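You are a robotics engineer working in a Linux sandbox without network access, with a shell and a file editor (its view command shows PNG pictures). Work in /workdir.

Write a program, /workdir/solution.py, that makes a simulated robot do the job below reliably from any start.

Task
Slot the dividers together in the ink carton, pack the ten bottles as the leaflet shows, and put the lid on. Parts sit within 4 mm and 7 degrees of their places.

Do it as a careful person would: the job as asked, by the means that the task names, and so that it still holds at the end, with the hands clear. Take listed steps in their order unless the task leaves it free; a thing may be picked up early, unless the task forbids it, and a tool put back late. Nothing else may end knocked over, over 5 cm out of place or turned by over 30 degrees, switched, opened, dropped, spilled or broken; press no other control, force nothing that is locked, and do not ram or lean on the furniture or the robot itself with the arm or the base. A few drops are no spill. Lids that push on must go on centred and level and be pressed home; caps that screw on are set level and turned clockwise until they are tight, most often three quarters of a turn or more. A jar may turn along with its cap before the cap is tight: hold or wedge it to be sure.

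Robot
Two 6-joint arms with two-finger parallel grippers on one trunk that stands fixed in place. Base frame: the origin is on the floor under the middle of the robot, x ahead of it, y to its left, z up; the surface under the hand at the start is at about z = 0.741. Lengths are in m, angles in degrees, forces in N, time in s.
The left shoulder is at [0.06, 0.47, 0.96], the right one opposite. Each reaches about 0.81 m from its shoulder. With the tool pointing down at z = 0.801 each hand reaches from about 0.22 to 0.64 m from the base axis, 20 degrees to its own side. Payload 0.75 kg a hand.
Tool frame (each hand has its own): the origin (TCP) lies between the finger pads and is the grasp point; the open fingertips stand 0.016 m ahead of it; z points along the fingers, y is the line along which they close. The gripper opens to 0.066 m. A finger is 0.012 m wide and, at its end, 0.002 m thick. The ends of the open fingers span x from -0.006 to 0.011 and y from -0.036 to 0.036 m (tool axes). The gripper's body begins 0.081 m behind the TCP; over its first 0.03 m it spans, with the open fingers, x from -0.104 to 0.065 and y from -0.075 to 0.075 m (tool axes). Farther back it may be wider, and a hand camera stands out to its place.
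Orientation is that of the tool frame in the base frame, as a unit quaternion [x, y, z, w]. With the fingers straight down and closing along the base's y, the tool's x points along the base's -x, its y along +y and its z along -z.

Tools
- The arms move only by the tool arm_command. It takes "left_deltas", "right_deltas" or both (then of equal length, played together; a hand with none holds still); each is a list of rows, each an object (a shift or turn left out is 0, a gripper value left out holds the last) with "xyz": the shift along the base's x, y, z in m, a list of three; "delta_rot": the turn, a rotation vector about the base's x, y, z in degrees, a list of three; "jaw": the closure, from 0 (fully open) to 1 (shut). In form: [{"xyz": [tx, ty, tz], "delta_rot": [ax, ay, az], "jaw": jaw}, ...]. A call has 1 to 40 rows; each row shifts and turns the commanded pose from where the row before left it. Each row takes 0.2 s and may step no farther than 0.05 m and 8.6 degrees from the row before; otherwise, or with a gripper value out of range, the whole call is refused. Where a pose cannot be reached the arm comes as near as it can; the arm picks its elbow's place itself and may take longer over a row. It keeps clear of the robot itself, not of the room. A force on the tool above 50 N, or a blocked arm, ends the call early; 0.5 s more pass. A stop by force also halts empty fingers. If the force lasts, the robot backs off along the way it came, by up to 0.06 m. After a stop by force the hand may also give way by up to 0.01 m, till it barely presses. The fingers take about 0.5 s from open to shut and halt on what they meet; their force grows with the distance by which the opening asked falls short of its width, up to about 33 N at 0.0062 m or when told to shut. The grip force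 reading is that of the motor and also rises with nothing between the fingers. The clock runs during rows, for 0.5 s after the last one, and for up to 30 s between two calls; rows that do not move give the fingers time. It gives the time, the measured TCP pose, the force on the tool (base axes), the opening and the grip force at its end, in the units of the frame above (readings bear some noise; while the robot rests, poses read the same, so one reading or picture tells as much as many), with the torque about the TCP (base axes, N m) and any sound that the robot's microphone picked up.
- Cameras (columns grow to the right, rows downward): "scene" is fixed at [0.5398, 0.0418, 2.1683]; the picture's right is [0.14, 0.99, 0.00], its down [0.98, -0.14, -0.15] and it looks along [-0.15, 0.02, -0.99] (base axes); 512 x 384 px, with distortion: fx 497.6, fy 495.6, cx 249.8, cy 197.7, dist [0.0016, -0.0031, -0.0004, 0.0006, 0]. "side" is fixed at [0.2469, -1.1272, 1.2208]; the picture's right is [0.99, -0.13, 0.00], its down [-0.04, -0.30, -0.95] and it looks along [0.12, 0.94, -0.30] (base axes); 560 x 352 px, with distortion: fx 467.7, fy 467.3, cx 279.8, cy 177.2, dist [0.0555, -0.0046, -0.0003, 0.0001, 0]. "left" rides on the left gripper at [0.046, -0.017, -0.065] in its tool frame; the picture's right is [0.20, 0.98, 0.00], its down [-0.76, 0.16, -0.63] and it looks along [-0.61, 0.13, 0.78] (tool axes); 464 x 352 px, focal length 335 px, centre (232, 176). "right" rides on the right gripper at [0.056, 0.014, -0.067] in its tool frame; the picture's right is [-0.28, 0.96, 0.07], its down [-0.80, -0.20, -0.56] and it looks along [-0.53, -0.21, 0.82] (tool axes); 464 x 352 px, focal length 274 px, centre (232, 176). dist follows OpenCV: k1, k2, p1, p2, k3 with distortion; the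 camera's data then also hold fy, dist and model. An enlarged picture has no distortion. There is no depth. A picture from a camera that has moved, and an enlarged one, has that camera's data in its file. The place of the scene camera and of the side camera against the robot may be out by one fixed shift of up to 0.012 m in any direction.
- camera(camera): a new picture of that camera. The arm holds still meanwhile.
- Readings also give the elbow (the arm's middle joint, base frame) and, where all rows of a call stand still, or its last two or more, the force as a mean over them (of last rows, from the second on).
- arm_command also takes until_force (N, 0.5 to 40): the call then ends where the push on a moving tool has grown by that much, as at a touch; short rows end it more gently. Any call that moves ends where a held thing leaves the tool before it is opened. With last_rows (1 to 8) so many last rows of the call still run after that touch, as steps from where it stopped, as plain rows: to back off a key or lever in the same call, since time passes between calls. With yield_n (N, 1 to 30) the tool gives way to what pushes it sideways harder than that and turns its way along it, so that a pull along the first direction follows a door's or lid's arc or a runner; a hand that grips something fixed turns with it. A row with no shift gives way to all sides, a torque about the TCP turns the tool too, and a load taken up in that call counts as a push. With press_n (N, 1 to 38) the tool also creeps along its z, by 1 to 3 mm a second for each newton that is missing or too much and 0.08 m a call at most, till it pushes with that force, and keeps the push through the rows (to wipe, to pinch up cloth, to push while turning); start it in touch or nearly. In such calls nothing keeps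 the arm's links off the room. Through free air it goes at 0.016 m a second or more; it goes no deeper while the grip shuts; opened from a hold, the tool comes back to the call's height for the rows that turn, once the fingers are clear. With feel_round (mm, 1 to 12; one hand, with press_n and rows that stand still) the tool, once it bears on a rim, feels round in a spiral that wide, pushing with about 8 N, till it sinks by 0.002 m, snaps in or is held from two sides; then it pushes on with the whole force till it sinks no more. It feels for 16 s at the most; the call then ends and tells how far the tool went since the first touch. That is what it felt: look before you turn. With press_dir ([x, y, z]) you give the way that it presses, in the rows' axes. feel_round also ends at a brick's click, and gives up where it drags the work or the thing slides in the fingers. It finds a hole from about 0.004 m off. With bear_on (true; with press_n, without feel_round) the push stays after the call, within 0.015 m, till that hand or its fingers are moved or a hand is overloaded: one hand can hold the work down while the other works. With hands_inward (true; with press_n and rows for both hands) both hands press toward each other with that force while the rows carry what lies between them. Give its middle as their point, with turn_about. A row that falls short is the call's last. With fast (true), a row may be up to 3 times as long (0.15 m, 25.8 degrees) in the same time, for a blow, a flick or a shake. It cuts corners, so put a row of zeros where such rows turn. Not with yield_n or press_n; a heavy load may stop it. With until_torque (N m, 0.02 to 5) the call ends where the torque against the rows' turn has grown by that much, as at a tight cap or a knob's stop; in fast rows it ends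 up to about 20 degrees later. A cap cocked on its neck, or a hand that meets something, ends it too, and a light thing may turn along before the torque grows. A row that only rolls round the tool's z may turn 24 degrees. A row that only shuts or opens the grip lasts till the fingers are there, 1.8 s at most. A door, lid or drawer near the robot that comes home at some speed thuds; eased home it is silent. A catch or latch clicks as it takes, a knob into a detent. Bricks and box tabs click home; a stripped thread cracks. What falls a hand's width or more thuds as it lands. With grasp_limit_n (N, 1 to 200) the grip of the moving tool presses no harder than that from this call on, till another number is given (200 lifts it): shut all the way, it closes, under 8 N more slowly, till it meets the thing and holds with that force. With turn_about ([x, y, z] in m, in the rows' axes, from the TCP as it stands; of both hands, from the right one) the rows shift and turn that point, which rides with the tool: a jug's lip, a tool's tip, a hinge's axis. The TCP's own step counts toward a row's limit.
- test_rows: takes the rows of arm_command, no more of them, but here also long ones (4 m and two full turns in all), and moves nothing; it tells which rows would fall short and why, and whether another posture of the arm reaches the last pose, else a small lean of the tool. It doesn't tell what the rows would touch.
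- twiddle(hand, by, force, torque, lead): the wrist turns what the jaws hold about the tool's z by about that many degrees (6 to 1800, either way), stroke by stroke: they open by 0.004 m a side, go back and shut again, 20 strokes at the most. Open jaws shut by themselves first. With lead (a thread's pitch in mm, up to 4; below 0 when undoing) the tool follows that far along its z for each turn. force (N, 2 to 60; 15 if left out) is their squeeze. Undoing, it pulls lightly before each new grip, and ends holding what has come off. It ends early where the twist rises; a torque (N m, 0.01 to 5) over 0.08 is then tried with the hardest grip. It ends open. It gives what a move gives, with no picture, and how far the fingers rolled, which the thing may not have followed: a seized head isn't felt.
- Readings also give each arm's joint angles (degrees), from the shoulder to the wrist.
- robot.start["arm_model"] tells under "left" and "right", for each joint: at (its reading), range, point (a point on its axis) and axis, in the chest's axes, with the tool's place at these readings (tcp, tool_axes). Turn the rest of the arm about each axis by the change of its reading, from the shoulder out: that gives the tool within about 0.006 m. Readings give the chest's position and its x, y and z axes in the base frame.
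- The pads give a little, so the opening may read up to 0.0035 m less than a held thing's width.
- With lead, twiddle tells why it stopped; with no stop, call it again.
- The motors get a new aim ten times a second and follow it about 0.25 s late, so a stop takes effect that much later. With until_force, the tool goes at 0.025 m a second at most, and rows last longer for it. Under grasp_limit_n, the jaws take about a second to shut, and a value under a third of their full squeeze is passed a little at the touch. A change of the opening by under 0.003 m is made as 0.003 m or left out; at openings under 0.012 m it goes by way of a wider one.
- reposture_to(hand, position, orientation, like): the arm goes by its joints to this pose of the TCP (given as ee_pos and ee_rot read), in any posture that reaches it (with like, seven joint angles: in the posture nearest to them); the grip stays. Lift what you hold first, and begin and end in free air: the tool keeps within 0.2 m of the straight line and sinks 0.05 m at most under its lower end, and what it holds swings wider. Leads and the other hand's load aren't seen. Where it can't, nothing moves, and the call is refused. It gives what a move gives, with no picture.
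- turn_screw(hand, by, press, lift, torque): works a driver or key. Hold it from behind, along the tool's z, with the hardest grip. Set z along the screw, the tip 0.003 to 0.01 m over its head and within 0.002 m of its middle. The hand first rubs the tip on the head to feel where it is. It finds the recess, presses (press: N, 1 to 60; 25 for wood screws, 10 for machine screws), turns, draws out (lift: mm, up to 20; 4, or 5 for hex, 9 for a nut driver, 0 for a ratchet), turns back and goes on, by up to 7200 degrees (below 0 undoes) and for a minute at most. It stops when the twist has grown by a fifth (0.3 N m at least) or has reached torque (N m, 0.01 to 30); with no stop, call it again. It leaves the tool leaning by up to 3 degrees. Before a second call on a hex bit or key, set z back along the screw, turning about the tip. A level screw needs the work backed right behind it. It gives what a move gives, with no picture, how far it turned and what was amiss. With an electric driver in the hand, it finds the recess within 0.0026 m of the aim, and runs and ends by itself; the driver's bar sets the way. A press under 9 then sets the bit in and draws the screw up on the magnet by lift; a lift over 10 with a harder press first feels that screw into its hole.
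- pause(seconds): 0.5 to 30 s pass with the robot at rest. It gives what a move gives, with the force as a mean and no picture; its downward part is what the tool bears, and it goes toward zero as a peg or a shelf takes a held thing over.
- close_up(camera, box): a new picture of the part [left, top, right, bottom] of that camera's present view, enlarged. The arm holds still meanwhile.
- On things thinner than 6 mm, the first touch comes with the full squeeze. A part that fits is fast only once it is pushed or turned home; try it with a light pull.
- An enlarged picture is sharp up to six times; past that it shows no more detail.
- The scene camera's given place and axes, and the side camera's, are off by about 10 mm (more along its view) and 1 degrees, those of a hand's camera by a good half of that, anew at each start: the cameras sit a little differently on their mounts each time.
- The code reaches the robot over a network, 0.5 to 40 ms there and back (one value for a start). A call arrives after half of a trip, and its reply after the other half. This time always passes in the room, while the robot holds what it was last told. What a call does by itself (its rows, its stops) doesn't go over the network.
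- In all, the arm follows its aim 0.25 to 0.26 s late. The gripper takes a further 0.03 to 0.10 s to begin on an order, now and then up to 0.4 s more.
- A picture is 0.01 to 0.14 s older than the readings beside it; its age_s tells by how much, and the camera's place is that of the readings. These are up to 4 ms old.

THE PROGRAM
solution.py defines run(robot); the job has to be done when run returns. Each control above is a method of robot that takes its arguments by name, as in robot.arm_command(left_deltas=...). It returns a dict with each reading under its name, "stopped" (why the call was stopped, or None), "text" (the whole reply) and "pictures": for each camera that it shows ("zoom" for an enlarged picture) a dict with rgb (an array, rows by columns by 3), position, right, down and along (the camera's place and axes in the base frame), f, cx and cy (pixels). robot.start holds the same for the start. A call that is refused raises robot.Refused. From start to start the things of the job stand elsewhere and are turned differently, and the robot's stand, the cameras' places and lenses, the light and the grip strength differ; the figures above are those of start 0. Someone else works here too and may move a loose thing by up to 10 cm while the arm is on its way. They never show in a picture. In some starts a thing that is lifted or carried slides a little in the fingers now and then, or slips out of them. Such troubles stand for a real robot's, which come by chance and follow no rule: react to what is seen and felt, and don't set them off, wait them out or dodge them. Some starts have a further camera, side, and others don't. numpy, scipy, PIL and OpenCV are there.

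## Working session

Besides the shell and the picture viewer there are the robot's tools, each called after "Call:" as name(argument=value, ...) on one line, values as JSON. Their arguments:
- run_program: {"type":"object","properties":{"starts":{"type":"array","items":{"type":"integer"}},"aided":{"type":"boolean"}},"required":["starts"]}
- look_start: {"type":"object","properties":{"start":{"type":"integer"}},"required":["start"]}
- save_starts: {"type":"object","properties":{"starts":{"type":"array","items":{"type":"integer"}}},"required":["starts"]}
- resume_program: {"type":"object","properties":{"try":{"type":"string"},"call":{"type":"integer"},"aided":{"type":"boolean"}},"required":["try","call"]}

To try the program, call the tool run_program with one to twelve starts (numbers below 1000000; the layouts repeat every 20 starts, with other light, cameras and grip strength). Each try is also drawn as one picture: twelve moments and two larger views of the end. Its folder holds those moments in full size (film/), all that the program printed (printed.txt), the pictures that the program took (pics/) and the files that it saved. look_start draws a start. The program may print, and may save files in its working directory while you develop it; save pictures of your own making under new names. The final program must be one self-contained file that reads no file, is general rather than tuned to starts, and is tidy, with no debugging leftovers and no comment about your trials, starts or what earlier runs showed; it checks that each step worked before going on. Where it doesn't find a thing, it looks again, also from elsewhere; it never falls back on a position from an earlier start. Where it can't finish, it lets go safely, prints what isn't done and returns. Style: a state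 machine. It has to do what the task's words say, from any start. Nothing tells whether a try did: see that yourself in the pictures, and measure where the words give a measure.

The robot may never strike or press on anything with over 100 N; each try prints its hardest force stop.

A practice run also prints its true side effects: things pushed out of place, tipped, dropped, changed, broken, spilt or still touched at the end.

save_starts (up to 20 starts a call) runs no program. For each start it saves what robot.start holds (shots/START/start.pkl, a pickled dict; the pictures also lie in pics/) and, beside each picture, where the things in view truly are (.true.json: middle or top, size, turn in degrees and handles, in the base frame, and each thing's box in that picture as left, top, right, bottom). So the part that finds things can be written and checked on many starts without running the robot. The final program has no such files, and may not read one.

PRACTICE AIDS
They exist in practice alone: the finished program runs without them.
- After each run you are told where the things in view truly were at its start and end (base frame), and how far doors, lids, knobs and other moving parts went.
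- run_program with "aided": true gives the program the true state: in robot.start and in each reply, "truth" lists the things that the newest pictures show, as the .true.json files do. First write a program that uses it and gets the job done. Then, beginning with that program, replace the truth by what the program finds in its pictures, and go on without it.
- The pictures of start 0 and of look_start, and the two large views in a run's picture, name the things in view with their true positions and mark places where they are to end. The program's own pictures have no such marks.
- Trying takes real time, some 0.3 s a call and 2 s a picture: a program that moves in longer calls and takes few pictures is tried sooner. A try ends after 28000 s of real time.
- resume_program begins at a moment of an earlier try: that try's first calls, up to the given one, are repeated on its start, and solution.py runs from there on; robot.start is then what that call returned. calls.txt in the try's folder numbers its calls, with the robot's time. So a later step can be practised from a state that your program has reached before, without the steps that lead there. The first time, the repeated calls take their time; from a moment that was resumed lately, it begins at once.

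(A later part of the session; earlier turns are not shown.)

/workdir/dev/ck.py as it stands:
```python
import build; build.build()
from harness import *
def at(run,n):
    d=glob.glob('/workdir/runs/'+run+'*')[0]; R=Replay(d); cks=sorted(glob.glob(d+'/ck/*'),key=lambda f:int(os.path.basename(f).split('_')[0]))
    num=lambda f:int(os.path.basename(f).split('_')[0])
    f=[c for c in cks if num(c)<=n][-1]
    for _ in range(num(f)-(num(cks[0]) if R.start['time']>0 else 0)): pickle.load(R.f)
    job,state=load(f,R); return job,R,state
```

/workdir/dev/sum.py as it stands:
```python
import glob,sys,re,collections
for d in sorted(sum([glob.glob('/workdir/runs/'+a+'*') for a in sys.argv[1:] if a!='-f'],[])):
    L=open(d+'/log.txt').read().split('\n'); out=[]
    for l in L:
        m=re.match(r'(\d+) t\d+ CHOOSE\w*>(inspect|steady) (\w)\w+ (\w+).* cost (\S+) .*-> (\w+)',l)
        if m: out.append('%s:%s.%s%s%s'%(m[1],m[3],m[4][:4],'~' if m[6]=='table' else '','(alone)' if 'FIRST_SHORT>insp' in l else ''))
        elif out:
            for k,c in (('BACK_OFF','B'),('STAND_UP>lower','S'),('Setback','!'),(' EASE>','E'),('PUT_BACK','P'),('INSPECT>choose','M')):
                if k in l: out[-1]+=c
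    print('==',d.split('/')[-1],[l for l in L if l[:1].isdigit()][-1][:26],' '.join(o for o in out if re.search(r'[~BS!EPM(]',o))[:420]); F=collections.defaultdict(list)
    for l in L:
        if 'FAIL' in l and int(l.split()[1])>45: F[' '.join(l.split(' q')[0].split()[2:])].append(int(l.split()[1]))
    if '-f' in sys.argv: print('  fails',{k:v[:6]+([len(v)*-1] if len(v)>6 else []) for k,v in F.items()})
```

```bash
cd /workdir && ls && ls dev && wc -l src/* && cat src/70_job.py
```

```text
dev
frozen
mont.py
pics
runs
shots
solution.py
src
src_023
src_030
src_032
src_035
src_040
start0
v
__pycache__
al.py
arm1.py
bot.py
bot2.py
build.py
ck.py
dbg.py
drift.py
e1.py
e2.py
ed.py
endoff.py
exp_aided1.py
fin.py
harness.py
held_data.py
hooks_putback.py
j2.py
j3.py
j4.py
j5.py
jdata.py
kin0.py
launch.sh
lg.py
lidn.py
low.py
main.py
mem.py
moved.py
qs.py
rr.py
rv.py
show.py
slid.py
slipraw.py
sum.py
surveys.py
t2.py
t3.py
t_cal.py
t_cal2.py
t_cal3.py
t_cal4.py
t_cell.py
t_detect.py
t_dims.py
t_f0.py
t_f1.py
t_f2.py
t_fing.py
t_held2.py
t_ik.py
t_keep.py
t_rack.py
t_sag.py
t_slide.py
t_stand.py
t_steady.py
t_sv.py
tr.py
wk.py
wk2.py
   260 src/10_base.py
   259 src/20_shapes.py
   240 src/30_vision.py
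   379 src/40_world.py
   344 src/50_arm.py
   230 src/60_plan.py
   586 src/70_job.py
  2298 total


# --------------------------------------------------------------------------- the state machine

MOST_SETBACKS, MOST_DETOURS, MOST_TRIES, MOST_REVIEWS = 9, 12, 9, 6
SEEKING_PLACES = [(x, side * y) for side in (1, -1)
                  for x, y in ((0.5, 0.5), (0.3, 0.35), (0.3, 0.1), (0.55, 0.15), (0.75, 0.2))]
CALIBRATION_VIEWS = np.array([(0.24, 10, 0, 0), (0.16, 0, 0, 80), (0.16, 20, 20, -80), (0.14, 35, -20, 30),
                              (0.12, 10, -15, -130), (0.12, 30, 15, 130), (0.10, 15, 0, 0)]) * [1, DEG, DEG, DEG]
SECOND_VIEWS = np.array([(0.12, 10, 15, 60), (0.14, 20, -15, -60)]) * [1, DEG, DEG, DEG]
SWINGS = np.array([-12, 12, -24, 24, -38, 38]) * DEG
SLIPS = np.vstack([shift([0, -0.008, 0.008, 0], 0, [0, 0, 0, 0.008]), turn("y", SWINGS)])
SKEW = 17 * DEG

SEATED = spread(1, 1, 1.5, 1, 1, 0.7)
ON_EDGE = spread(1, 2, 0.3, 0.1, 0.2, 1)
IN_CELL = spread(2, 2, 0.3, 0.1, 0.1, 0.1)
HOISTED = spread(2, 2, 6, 5, 2, 2)
IN_PLACE = spread(3.8, 3.8, 3.8, 6, 6, 6)
DOUBTFUL_MISFIT, BAD_MISFIT = 0.58, 0.83


class Job:
    """Each state is a method that does one step, checks it and returns the next state."""

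    def __init__(self, robot):
        self.robot, self.world = robot, World()
        left, right = self.arms = [Arm(robot, self.world, side) for side in ("left", "right")]
        left.partner, right.partner = right, left
        self.cameras = Cameras(robot, self.world, self.arms)
        self.planner = Planner(self.world, self.arms)
        self.inks = self.left_end = self.overview = None
        self.calibrated = self.carton_placed = self.rack_placed = False
        self.move = self.way_back = self.helper = None
        self.skew = self.tries = self.setbacks = self.detours = 0
        self.reviews_left = MOST_REVIEWS

    def run(self, state):
        while state:
            try:
                state = state()
            except (Setback, self.robot.Refused) as setback:
                print(f"Setback: {setback}.")
                self.setbacks += 1
                state = self.recover if self.setbacks <= MOST_SETBACKS else self.give_up

    # What is to be done.

    def steps(self):
        """The leaflet's steps: for each the parts that it takes and their seats in the carton."""
        world, sized = self.world, self.world.sized
        steps = [([world.long_divider], sized(0, 0, [FLOOR]))]
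        for slots in (SLOTS[:2], SLOTS[2:]):
            steps.append((world.short_dividers, sized(slots, 0, FLOOR) @ turn("z", np.pi / 2)))
        for column, ink in zip(range(2, -3, -1), np.repeat(self.inks, (2, 1, 2))):
            steps.append((world.bottles_of(ink), sized(self.left_end * column * CELL_PITCH, [-21.8, 21.8], FLOOR)))
        return steps + [([world.lid], sized(0, 0, [FLOOR + BOTTLE_HEIGHT + WALL - LID_SIZE[2]]))]

    def next_step(self):
        """The loose parts and the empty seats of the first step that is not done."""
        for parts, seats in self.steps():
            empty = [seat for seat in seats
                     if not any(part.seat is not None and norm(part.seat - seat) < 0.01 for part in parts)]
            if empty:
                return [part for part in parts if part.seat is None], np.array(empty)
        return [], []

    # Looking.

    def use(self, arm):
        for other in self.arms:
            if other not in (arm, self.helper):
                other.park()

    def sight(self, arm, thing):
        """Checks that a thing is about where it is thought to be; if need be, from other sides too."""
        world, holder = self.world, self.world.holder(thing.frame.parent) or thing
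        second_looks = (self.cameras.close_look(arm, raised(thing.pose, 0.05), *view) for view in SECOND_VIEWS)
        for picture in filter(None, itertools.chain([self.cameras.from_hand(arm)], second_looks)):
            if (world.measure_with_contents(picture, holder)[thing]
                    and (holder is not world.rack or world.slide_along(picture, thing))):
                return
        world.lose(thing)
        raise Setback(f"the {thing.name} is not where it should be")

    def look_over_carton(self, arm):
        self.use(arm)
        for view in SECOND_VIEWS:
            picture = self.cameras.close_look(arm, raised(self.world.carton.pose, 0.08), *view)
            if picture:
                self.world.measure_with_contents(picture, self.world.carton)

    def survey(self):
        """Checks from above that the things on the table are still there, and looks for the others."""
        world = self.world
        self.use(None)
        picture = self.cameras.overview()
        for thing in world.riders(world.table):
            if thing is not world.leaflet and world.measure(picture, thing, NUDGED, SHOVED) == 0:
                world.lose(thing)
        world.search(picture)
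        self.inks = self.inks or world.read_leaflet(picture)
        self.overview = None if self.calibrated else picture
        return self.seek if self.calibrated else self.calibrate

    def calibrate(self):
        """Each hand looks at the things near it from many sides, which shows up its errors."""
        world = self.world
        for arm in self.arms:
            self.use(arm)
            things = [thing for thing in [world.carton, world.rack, world.lid] + world.bottles if thing.found]
            things.sort(key=lambda thing: norm((thing.pose - SHOULDERS[arm.side])[:2, 3]) - thing.shape.extent)
            near, learnt = [thing for thing in things if self.planner.nearest_arm(thing) is arm] or things[:2], 0
            for thing, view in zip(itertools.cycle(near), np.tile(CALIBRATION_VIEWS, (2, 1))):
                picture = self.cameras.close_look(arm, raised(thing.pose, 0.05), *view, with_fingers=learnt < 2)
                learnt += bool(picture and world.learn_camera(picture))
                if learnt == len(CALIBRATION_VIEWS):
                    break
            if learnt < 3:
                raise Setback(f"the {arm.side} camera does not show what the scene camera shows")
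        world.trace_table(self.overview)
        self.overview, self.calibrated = None, True
        return self.seek

    def seek(self):
        """Looks with the hands' cameras for whatever the scene camera has not shown."""
        world = self.world

        def missing():
            return [thing for thing in world.things if not thing.found and thing is not world.rack]

        for x, y in SEEKING_PLACES if world.last_loss is None else [world.last_loss] + SEEKING_PLACES:
            if missing() or not self.inks:
                arm, place = self.arms[int(y < 0)], world.table.pose @ shift(x, y, 0.03)
                self.use(arm)
                picture = self.cameras.close_look(arm, place, 0.25, 100 * (x - 0.2) * DEG)
                if picture:
                    world.search(picture)
                    self.inks = self.inks or world.read_leaflet(picture)
        if missing() or not self.inks:
            raise Setback(f"not found: {', '.join(thing.name for thing in missing()) or 'the order of the inks'}")
        return self.carry if self.is_holding() else self.choose

    def review(self):
        """Before the lid hides them, checks that no part has been pushed out of its place by a later one.

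        A bottle is then packed anew. That also turns back a short divider that cuts into its cell.
        """
        world = self.world
        self.look_over_carton(self.planner.nearest_arm(world.lid))
        worst = max(world.bottles + world.short_dividers, key=lambda part: part.misfit(part.seat))
        self.reviews_left = self.reviews_left - 1 if worst.misfit(worst.seat) > BAD_MISFIT else 0
        if self.reviews_left:
            if worst in world.short_dividers:
                worst = min(world.bottles, key=lambda bottle: abs((inv(worst.local) @ bottle.seat)[1, 3]))
            worst.seat = None
        return self.choose

    # Choosing the next move.

    def choose(self):
        world, planner = self.world, self.planner
        self.dismiss_helper()
        self.move, self.tries, planner.variety = None, 0, max(self.setbacks - 1, 0)
        if self.detours > MOST_DETOURS:
            return self.give_up
        if not self.carton_placed:
            return self.choose_work_place
        if world.long_divider.seat is None:
            self.left_end = np.sign(world.carton.pose[:2, 0] @ [0.3, 1])
        parts, seats = self.next_step()
        if not len(seats):
            return self.finish
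        if not parts:
            raise Setback("the bottles on the table are not those of the leaflet")
        if parts == world.short_dividers:
            return self.choose_first_short
        if parts == [world.lid] and self.reviews_left:
            return self.review
        parts = [part for part in parts if part.frame.parent is world.carton.frame] or parts
        self.move = (cheapest(planner.best_move(part, world.carton.frame, seats) for part in parts)
                     or planner.detour(parts, world.carton.pose @ seats))
        if not self.move:
            raise Setback(f"no {parts[0].name} is within reach")
        return self.inspect

    def choose_work_place(self):
        """Before it is packed, the carton is put where both hands can work in it."""
        world, planner = self.world, self.planner
        place, in_the_way = planner.work_place()
        if not in_the_way and np.allclose(place, world.carton.local):
            self.carton_placed = True
            return self.choose
        self.move = (planner.move_aside(in_the_way[0], reserved=place) if in_the_way
                     else planner.best_move(world.carton, world.table, place[None])
                     or planner.detour([world.carton], place[None]))
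        if not self.move:
            raise Setback("the carton cannot be brought within reach")
        return self.inspect

    def choose_first_short(self):
        """Until a short divider crosses it, the slightest jolt topples the long one; so both hands work."""
        planner = self.planner
        moves = [planner.best_move(part, self.world.carton.frame, seat[None],
                                   surcharge=lambda move: min(planner.steadying(move)[0], 100))
                 for part, seat in itertools.product(*self.next_step())]
        self.move = cheapest(moves)
        if not self.move:
            raise Setback("no short divider is within reach")
        return self.steady if self.move.cost < 100 else self.inspect

    def steady(self):
        """The other hand sets its fingers close on both sides of the long divider."""
        divider, helper = self.world.long_divider, self.move.arm.partner
        _, grip = self.planner.steadying(self.move)
        self.use(helper)
        helper.travel(divider.pose @ grip @ shift(z=-APPROACH), gap=FULL_GAP, rest=1)
        self.sight(helper, divider)
        self.helper = helper
        helper.reach(self.planner.stance(divider) @ grip, 0.028)
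        helper.set_gap(0.007)
        return self.inspect

    def dismiss_helper(self):
        helper, self.helper = self.helper, None
        if helper:
            helper.set_gap(0.024)
            helper.withdraw()

    # Taking a thing up.

    def grasp_pose(self):
        return self.planner.stance(self.move.thing) @ self.move.symmetry @ self.move.grip

    def inspect(self):
        """Looks at the thing from just before the grasp, as it may have been moved."""
        arm, thing, planned = self.move.arm, self.move.thing, self.grasp_pose()
        self.use(arm)
        arm.travel(planned @ shift(z=-APPROACH), gap=FULL_GAP, rest=1)
        self.sight(arm, thing)
        if norm((self.grasp_pose() - planned)[:3, 3]) > 0.01:
            self.detours += 1
            return self.choose
        return self.pull_rack if thing.frame.parent is self.world.rack.frame and not self.rack_placed else self.grasp

    def pull_rack(self):
        """A rack that stands right by the robot's body is drawn out a little, by the divider in it."""
        move, arm, rack, pull = self.move, self.move.arm, self.world.rack, self.planner.rack_pull()
        self.rack_placed = True
        if not pull.any():
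            return self.grasp
        arm.reach(self.grasp_pose(), move.handling.opening)
        arm.set_gap(0.006)
        start, play = arm.pose, 0.005 * unit(pull)
        arm.go(shift(*pull + play) @ arm.intent, pace=0.006)
        arm.go(shift(*-play) @ arm.intent, pace=0.003)
        rack.put(self.world.table, shift(*step_between(start, arm.pose)[:2]) @ rack.local, SPOTTED)
        arm.set_gap(move.handling.opening)
        arm.withdraw()
        return self.choose

    def grasp(self):
        move, goal = self.move, self.grasp_pose()
        lean = (move.thing.pose @ move.symmetry @ move.grip - goal)[:3, 3]
        move.arm.reach(shift(*lean) @ goal, move.handling.opening)
        if norm(lean) > 1.5 * MM:
            move.arm.settle(goal, tolerance=1 * MM, tries=3)
        base = move.thing.frame.parent
        self.way_back = move._replace(base=base, place=inv(base.pose) @ goal @ inv(move.grip), seat=None)
        self.grip()
        return self.take_up

    def grip(self):
        """Shuts the fingers; the thing then rides with the hand, squared up between the pads."""
        move = self.move
        move.arm.set_gap(0, move.handling.force)
        if move.arm.gap > move.handling.width + 3 * MM:
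            raise Setback(f"the fingers have met something thicker than the {move.thing.name}")
        move.thing.put(move.arm.tool, inv(move.grip), move.handling.play, move.grip)
        self.feel_load()

    def take_up(self):
        """Lifts the thing. A divider that sticks in its slot would take the rack along."""
        arm, rack, origin = self.move.arm, self.world.rack, self.way_back.base.pose @ self.way_back.place
        arm.go(raised(arm.intent, 0.022), pace=0.008, touching=True)
        self.feel_load()
        if self.way_back.base is rack.frame:
            self.world.measure(self.cameras.from_hand(arm), rack, NUDGED, HOISTED)
            if (inv(rack.pose) @ origin)[2, 3] < (RACK_FLOOR - 7) * MM:
                arm.go(origin @ self.move.grip, pace=0.005, touching=True)
                self.let_go()
                self.world.lose(rack)
                raise Setback("the rack came up with the divider")
        arm.go(raised(origin @ self.move.grip, CARRYING_HEIGHT))
        return self.carry

    def is_holding(self):
        move = self.move
        return move is not None and move.thing.frame.parent is move.arm.tool and move.arm.gap > move.handling.width / 4

    def feel_load(self):
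        if not self.is_holding():
            raise Setback(f"the {self.move.thing.name} is not in the fingers")

    def look_at_load(self):
        """Finds out how the thing sits in the fingers, as it may have slid or swung between them.

        Of the carton, the hand that holds it sees too little for that. A thing that is being put back
        goes on its way even if it cannot be made out.
        """
        move, world = self.move, self.world
        self.feel_load()
        if move.thing is world.carton:
            return None
        picture, places = self.cameras.from_hand(move.arm), SLIPS @ inv(move.grip)
        if move.thing is world.lid:
            handle = world.sized(z=HANDLE_HEIGHT)
            places = np.vstack([places, inv(move.grip) @ handle @ turn("x", SWINGS) @ inv(handle)])
        seen = world.measure_afresh(picture, move.thing, move.arm.tool, places, 0.08, move.handling.play, move.grip)
        if seen == 0 and move is not self.way_back:
            raise Setback(f"the {move.thing.name} does not sit in the fingers as it should")
        return picture

    # Putting a thing in its place.

    def holder(self):
        """What the held thing is to go into; None if it goes onto the table."""
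        return self.world.holder(self.move.base)

    def stands_alone(self):
        """Whether the held thing is to stand on its edge without any support."""
        return self.move.thing is self.world.long_divider and self.holder() is self.world.carton

    def target(self):
        """Where the held thing is to go. At the rim it gives way to the dividers that border its seat."""
        move, offset = self.move, np.zeros(3)
        top = (move.place @ self.world.sized(z=CARD_HEIGHT))[:, 3]
        for divider in self.world.dividers:
            frame = divider.frame
            if divider.seat is not None and frame.parent is move.base and abs(inv(frame.nominal)[1] @ top) < 0.03:
                offset += frame.nominal[:3, 1] * ((inv(frame.nominal) - inv(frame.local))[1] @ top) / 2
        offset *= ramp((move.thing.pose - move.base.pose)[2, 3], 0.02, 0.05) * (move.thing is not self.world.lid)
        return move.base.pose @ shift(*offset) @ move.place @ turn("z", self.skew)

    def place_pose(self, lift=0.0):
        """The tool pose that has the held thing so far above its place."""
        return raised(self.target() @ inv(self.move.thing.local), lift)

    def lift(self):
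        return self.move.thing.pose[2, 3] - self.target()[2, 3]

    def entry(self):
        """The lift at which the held thing meets its holder's rim."""
        return self.holder().shape.height * self.world.scale - self.move.place[2, 3] if self.holder() else 0.0

    def is_in_place(self, tolerance):
        miss = to_step(inv(self.move.base.pose @ self.move.place) @ self.move.thing.pose)
        return np.all(np.abs(miss * [1, 1, 1, 1, 1, self.move.thing not in self.world.bottles]) < tolerance)

    def look_at_holder(self, picture):
        """If the holder has been moved, it is not enough to see its sides: they do not show how far along it went."""
        holder, world = self.holder(), self.world
        if holder and (world.measure_with_contents(picture, holder)[holder] == 0
                       or np.trace(world.doubt(picture, holder)[:2, :2]) > (6 * MM) ** 2):
            raise Setback(f"the {holder.name} is not where it was")

    def watch(self, with_holder=True):
        """The other hand's camera sees the load and its holder in one picture."""
        watcher = self.move.arm.partner
        picture = (self.cameras.from_hand(watcher) if self.helper or not with_holder
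                   else self.cameras.close_look(watcher, raised(self.target(), self.entry()), 0.17, 50 * DEG))
        if picture and with_holder:
            self.look_at_holder(picture)
        if picture:
            self.world.measure(picture, self.move.thing, SEATED)

    def centre(self, tries):
        self.move.arm.settle(self.place_pose(), self.move.thing.local[:3, 3], tries=tries)

    def carry(self):
        """The long divider is brought in askew, which leaves its ends much more room at the rim."""
        arm, height, self.skew = self.move.arm, CARRYING_HEIGHT - self.move.place[2, 3], 0.0
        self.feel_load()
        if self.stands_alone():
            self.skew = min((-SKEW, SKEW), key=lambda skew: arm.strain(
                raised(self.target() @ turn("z", skew) @ self.move.grip, height)))
        arm.travel(self.place_pose(height))
        return self.align

    def align(self):
        """Brings the load to just above the rim. The lid hides the carton from the hand that holds it."""
        move, is_lid = self.move, self.move.thing is self.world.lid
        self.look_at_load()
        if is_lid:
            self.watch()
        move.arm.go(self.place_pose(self.entry() + 0.034), pace=0.01)
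        move.arm.go(self.place_pose(self.entry() + 0.017), pace=0.007, rest=1)
        picture = self.look_at_load()
        if not is_lid:
            self.look_at_holder(picture)
        if is_lid or self.tries > 1:
            self.watch(with_holder=not is_lid)
            self.use(move.arm)
        move.arm.go(self.place_pose(self.entry() + 0.006), pace=0.005)
        if self.holder():
            self.centre(1 if self.skew else 6)
        return self.lower

    def lower(self):
        """Goes down in short steps, steering back over the place. Where it gains nothing, it wiggles."""
        move, entry = self.move, self.entry()
        is_long, near_enough = self.stands_alone(), 2.5 * MM if self.holder() else 5 * MM
        bottom = raised(move.arm.intent, (self.place_pose() - move.arm.intent)[2, 3])
        aim, trim, stuck = self.lift(), np.zeros(2), False
        while self.lift() > (entry - 0.02 if self.skew else near_enough if stuck or is_long else 1.2 * MM):
            before = self.lift()
            at_rim = before > entry - 0.008 or move.thing is self.world.lid
            if stuck and before - aim > (0.009 if at_rim else 0.011 + 0.002 * min(self.tries, 5)):
                return self.back_off if at_rim or self.tries % 3 == 2 else self.ease
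            aim = min(aim - 0.002, max(before - (0.006 if at_rim or stuck else 0.011), 0.0005))
            goal = move.arm.swayed(raised(bottom, aim), trim)
            if stuck and self.holder() and before - aim > 0.006:
                move.arm.wiggle(goal)
            else:
                move.arm.go(goal, pace=0.003 if at_rim else 0.005, touching=True)
            self.feel_load()
            trim = np.clip(trim + 0.4 * (self.target() - move.thing.pose)[:2, 3], -4 * MM, 4 * MM)
            stuck = before - self.lift() < 0.3 * (before - aim)
        return self.straighten if self.skew else self.stand_up if is_long else self.release

    def straighten(self):
        """Turned straight inside the carton, the long divider brings the two into line by its ends."""
        for self.skew in (0.5 * self.skew, 0.0):
            self.move.arm.go(self.place_pose(self.lift()), touching=True, rest=1)
            self.look_at_holder(self.look_at_load())
            if tilt_of(self.move.thing.pose) > 7 * DEG:
                raise Setback("the long divider has caught on the rim")
        self.centre(3)
        return self.lower

    def count_try(self):
        self.tries += 1
        if self.tries > MOST_TRIES:
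            raise Setback(f"the {self.move.thing.name} does not go in")

    def ease(self):
        """Parts that have wedged one another come free when the push is taken off."""
        self.count_try()
        wedged = self.lift()
        for rise in (0.006, 0.012, 0.018):
            if self.lift() < wedged + 0.003:
                self.move.arm.go(self.place_pose(wedged + rise), pace=0.005, touching=True, rest=1)
        self.world.measure_with_contents(self.look_at_load(), self.holder())
        self.move.arm.go(self.place_pose(self.lift()), touching=True)
        return self.lower

    def back_off(self):
        self.move.arm.go(self.place_pose(self.entry() + 0.045), pace=0.01)
        self.count_try()
        return self.carry

    def stands_free(self, gap):
        """Opens the fingers gently, waits, and tells whether the long divider stands in its place clear of them."""
        move = self.move
        move.arm.set_gap(gap, force=1, rest=10)
        move.thing.put(move.base, move.place, ON_EDGE)
        seen = self.world.measure_with_contents(self.cameras.from_hand(move.arm), self.world.carton)[move.thing]
        return (seen and abs((inv(move.arm.pose) @ move.thing.pose @ move.grip)[1, 3]) < gap / 2 - 4.8 * MM
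                and self.is_in_place(spread(6, 1.5 + 0.2 * self.tries, 2, 2.5, 1, 0.8 + 0.1 * self.tries)))

    def stand_up(self):
        """The long divider stands on its edge only if it is let go without any load on it.

        The fingers stay close on both sides until it is seen to stand, and to stay so.
        """
        arm = self.move.arm
        arm.relax()
        arm.set_gap(0, force=1, rest=3)
        if all(self.stands_free(gap) for gap in (0.014, 0.02)):
            return self.release
        self.grip()
        arm.go(self.place_pose(0.025), pace=0.01, touching=True, rest=1)
        self.count_try()
        self.look_at_load()
        arm.go(self.place_pose(0.014), pace=0.005)
        self.centre(3)
        return self.lower

    def release(self):
        move = self.move
        arm, thing = move.arm, move.thing
        if thing is self.world.lid and self.is_holding():
            arm.go(self.place_pose(-0.012), pace=0.004, touching=True)
            if self.lift() < -0.006:
                raise Setback("there is nothing under the lid")
            arm.go(self.place_pose(), pace=0.004, touching=True)
        arm.set_gap(move.handling.opening)
        if self.holder():
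            doubt = IN_CELL if thing in self.world.bottles else ON_EDGE if self.stands_alone() else SEATED
            thing.put(move.base, move.place, doubt)
        else:
            anchor = self.world.bottle_side if thing.is_lying else IDENTITY
            thing.put(move.base, on_ground(thing.pose @ anchor) @ inv(anchor), 2 * NUDGED + KNOWN, anchor)
        arm.withdraw()
        return self.verify

    def verify(self):
        move, world = self.move, self.world
        self.sight(move.arm, move.thing)
        if move.thing in world.short_dividers and all(divider.seat is None for divider in world.short_dividers):
            self.sight(move.arm, world.long_divider)
        if move.seat is None:
            self.detours += 1
            self.carton_placed |= move.thing is world.carton
            return self.choose
        if move.thing.misfit(move.seat) > DOUBTFUL_MISFIT:
            self.dismiss_helper()
            self.look_over_carton(move.arm)
        if move.thing.misfit(move.seat) > BAD_MISFIT or not self.is_in_place(IN_PLACE):
            raise Setback(f"the {move.thing.name} does not sit right")
        move.thing.seat, self.setbacks, self.detours = move.seat, 0, 0
        return self.choose

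    # After a setback, and at the end.

    def let_go(self):
        self.move.arm.set_gap(self.move.handling.opening)
        self.world.lose(self.move.thing)
        self.move.arm.withdraw()

    def put_back(self):
        """Returns the held thing to where it was taken from, so that it can be taken anew."""
        self.move, self.tries = self.way_back, 0
        return self.survey

    def recover(self):
        """Gets the working hand clear, so that everything can be looked at again."""
        move = self.move
        if self.is_holding():
            move.arm.rise()
            return self.put_back if self.setbacks % 3 == 0 or self.tries > MOST_TRIES else self.survey
        if move and move.thing.frame.parent is move.arm.tool:
            if self.is_in_place(spread(5, 5, 70, 10, 10, 10)):
                return self.release
            self.world.lose(move.thing)
        if move:
            move.arm.set_gap(max(move.arm.gap + 0.006, move.handling.opening))
            move.arm.rise()
        self.dismiss_helper()
        return self.survey

    def carry_back(self):
        if self.is_holding():
            self.move, self.skew = self.way_back, 0.0
            self.move.arm.rise()
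            self.move.arm.travel(self.place_pose(CARRYING_HEIGHT))

    def set_down(self):
        if self.is_holding():
            self.move.arm.touch_down()
            self.let_go()

    def give_up(self):
        """Puts down what is in the hand and takes the hands away, as far as each of that can be done."""
        leaving = [step for arm in self.arms for step in (arm.rise, arm.park)]
        for step in [self.carry_back, self.set_down, self.dismiss_helper] + leaving:
            try:
                step()
            except (Setback, self.robot.Refused) as setback:
                print(f"Setback: {setback}.")
        return self.report

    def finish(self):
        self.use(None)
        return self.report

    def report(self):
        world = self.world
        left = [part.name for part in world.dividers + world.bottles + [world.lid]
                if part.seat is None or part.misfit(part.seat) > 1]
        print(f"Not done, not in place: {', '.join(left)}." if left else "The carton is packed and its lid is on.")


def run(robot):
    job = Job(robot)
    job.run(job.survey)
```

```bash
cd /workdir/dev && export OMP_NUM_THREADS=1 && python3 sum.py 045; python3 fin.py 045; python3 rv.py 045
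```

```text
== 045_start816 650 t922 FINISH>report  43:l.red~ 66:l.cart~B 97:l.longSSSS 527:r.blueE
== 045_start818 655 t926 FINISH>report  42:r.blue~ 62:r.red~ 82:l.red~ 105:l.cart~
== 045_start822 626 t891 FINISH>report  42:l.blac~ 63:l.cart~ 82:l.longSS
== 045_start823 577 t835 FINISH>report  42:l.cart~ 61:l.longS 402:r.red!
== 045_start824 822 t1164 FINISH>report  41:r.blue~ 62:l.cart~ 93:l.longSSS 771:l.lid!
== 045_start825 842 t1208 FINISH>report  42:l.cart~ 147:l.shorE 287:r.blue~ 336:l.blue~ 382:r.blue~ 434:r.blac~ 483:l.blac~
== 045_start826 650 t916 FINISH>report  42:l.cart~ 328:r.blue! 349:r.blue~! 371:r.blue~ 563:r.red~
== 045_start827 627 t873 FINISH>report  42:r.blue~ 62:l.cart~ 81:l.longSSS
== 045_start828 656 t953 FINISH>report  43:l.blue~ 65:l.cart~! 87:l.cart~ 482:r.redE
== 045_start829 611 t862 FINISH>report  42:r.blue~ 62:r.blue~ 83:l.cart~ 102:l.longS
== 045_start830 638 t920 FINISH>report  43:l.blue~ 64:r.red~ 88:l.cart~
== 045_start831 806 t1153 FINISH>report  43:r.red~ 63:r.blac~ 85:l.cart~
816 15 bottles max 2.3 tilt 1 long ['1.0/0'] short 1.5/0 1.0/1 0.4/0 0.2/0
818 15 bottles max 2.6 tilt 0 long ['0.0/0'] short 1.0/0 1.1/0 1.2/0 0.3/0
822 15 bottles max 3.1 tilt 0 long ['0.0/0'] short 1.3/1 0.4/1 0.8/1 0.9/0
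823 15 bottles max 1.9 tilt 2 long ['1.0/0'] short 1.2/0 0.9/-3 0.6/0 0.5/0
824 15 bottles max 3.5 tilt 0 long ['0.0/-1'] short 0.8/0 0.5/2 0.5/1 0.8/2
825 15 bottles max 2.3 tilt 1 long ['0.0/1'] short 0.6/1 0.3/1 0.8/0 0.6/0
826 15 bottles max 2.4 tilt 0 long ['0.0/0'] short 0.5/0 1.1/1 0.5/0 0.5/0
827 15 bottles max 2.6 tilt 0 long ['1.0/0'] short 1.0/1 0.8/1 0.6/-2 0.4/0
828 15 bottles max 2.5 tilt 1 long ['1.4/0'] short 1.2/-1 1.2/0 1.1/-1 1.6/-1
829 15 bottles max 2.6 tilt 1 long ['1.0/0'] short 1.1/-1 1.2/0 1.0/0 1.0/0
830 15 bottles max 3.1 tilt 1 long ['1.0/0'] short 0.5/1 0.8/1 1.2/-2 0.5/1
831 15 bottles max 3.0 tilt 1 long ['1.4/0'] short 1.0/0 1.2/0 0.9/0 0.5/0
816 10 est [2.0 2.0 1.4] true [2.0 1.9 1.5] bias [-0.2  0.1] scale 1.003 yaw [1.0 0.0 0.8 0.3]
818 10 est [2.2 2.0 1.8] true [2.1 2.0 2.0] bias [ 0.1 -0.0] scale 1.002 yaw [-0.1  0.2 -0.6 -0.1]
822 10 est [1.8 1.7 1.6] true [2.8 2.4 1.6] bias [-0.2  0.3] scale 1.001 yaw [0.3 0.1 0.4 0.2]
823 10 est [1.5 1.2 1.1] true [1.3 1.2 1.0] bias [0.7 0.3] scale 1.002 yaw [-0.0 -0.1 -3.1 -0.2]
824 10 est [2.8 2.4 2.4] true [2.7 2.2 2.1] bias [-0.4 -0.1] scale 1.001 yaw [ 1.6  2.0  2.0 -0.6]
825 10 est [1.7 1.6 1.5] true [1.9 1.7 1.1] bias [-0.2 -0.0] scale 1.005 yaw [ 0.2 -0.1  0.1 -0.0]
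826 10 est [1.5 1.4 0.9] true [1.7 1.6 1.2] bias [-0.5  0.2] scale 1.000 yaw [-0.2 -0.1  0.0  0.5]
827 10 est [1.6 1.4 1.2] true [2.5 1.7 1.7] bias [-0.2 -0.5] scale 1.000 yaw [ 0.8 -1.6  1.4  0.0]
828 10 est [2.9 1.6 1.6] true [2.7 1.8 1.5] bias [-0.3  0.1] scale 1.002 yaw [-0.8 -0.4  0.5 -0.9]
829 10 est [2.1 2.0 1.4] true [2.1 1.9 1.5] bias [-0.4 -0.1] scale 1.000 yaw [ 0.3  0.2 -1.1  0.5]
830 10 est [1.9 1.8 1.6] true [2.3 2.1 2.1] bias [ 0.1 -0.3] scale 1.000 yaw [-1.8  0.5  0.4  0.6]
831 10 est [3.4 1.5 1.5] true [3.3 1.9 1.8] bias [-0.1  0.3] scale 1.000 yaw [-0.2  0.0  0.1 -0.1]
rms true [0.95 0.95] est [0.88 0.90] diff [0.46 0.48]
```

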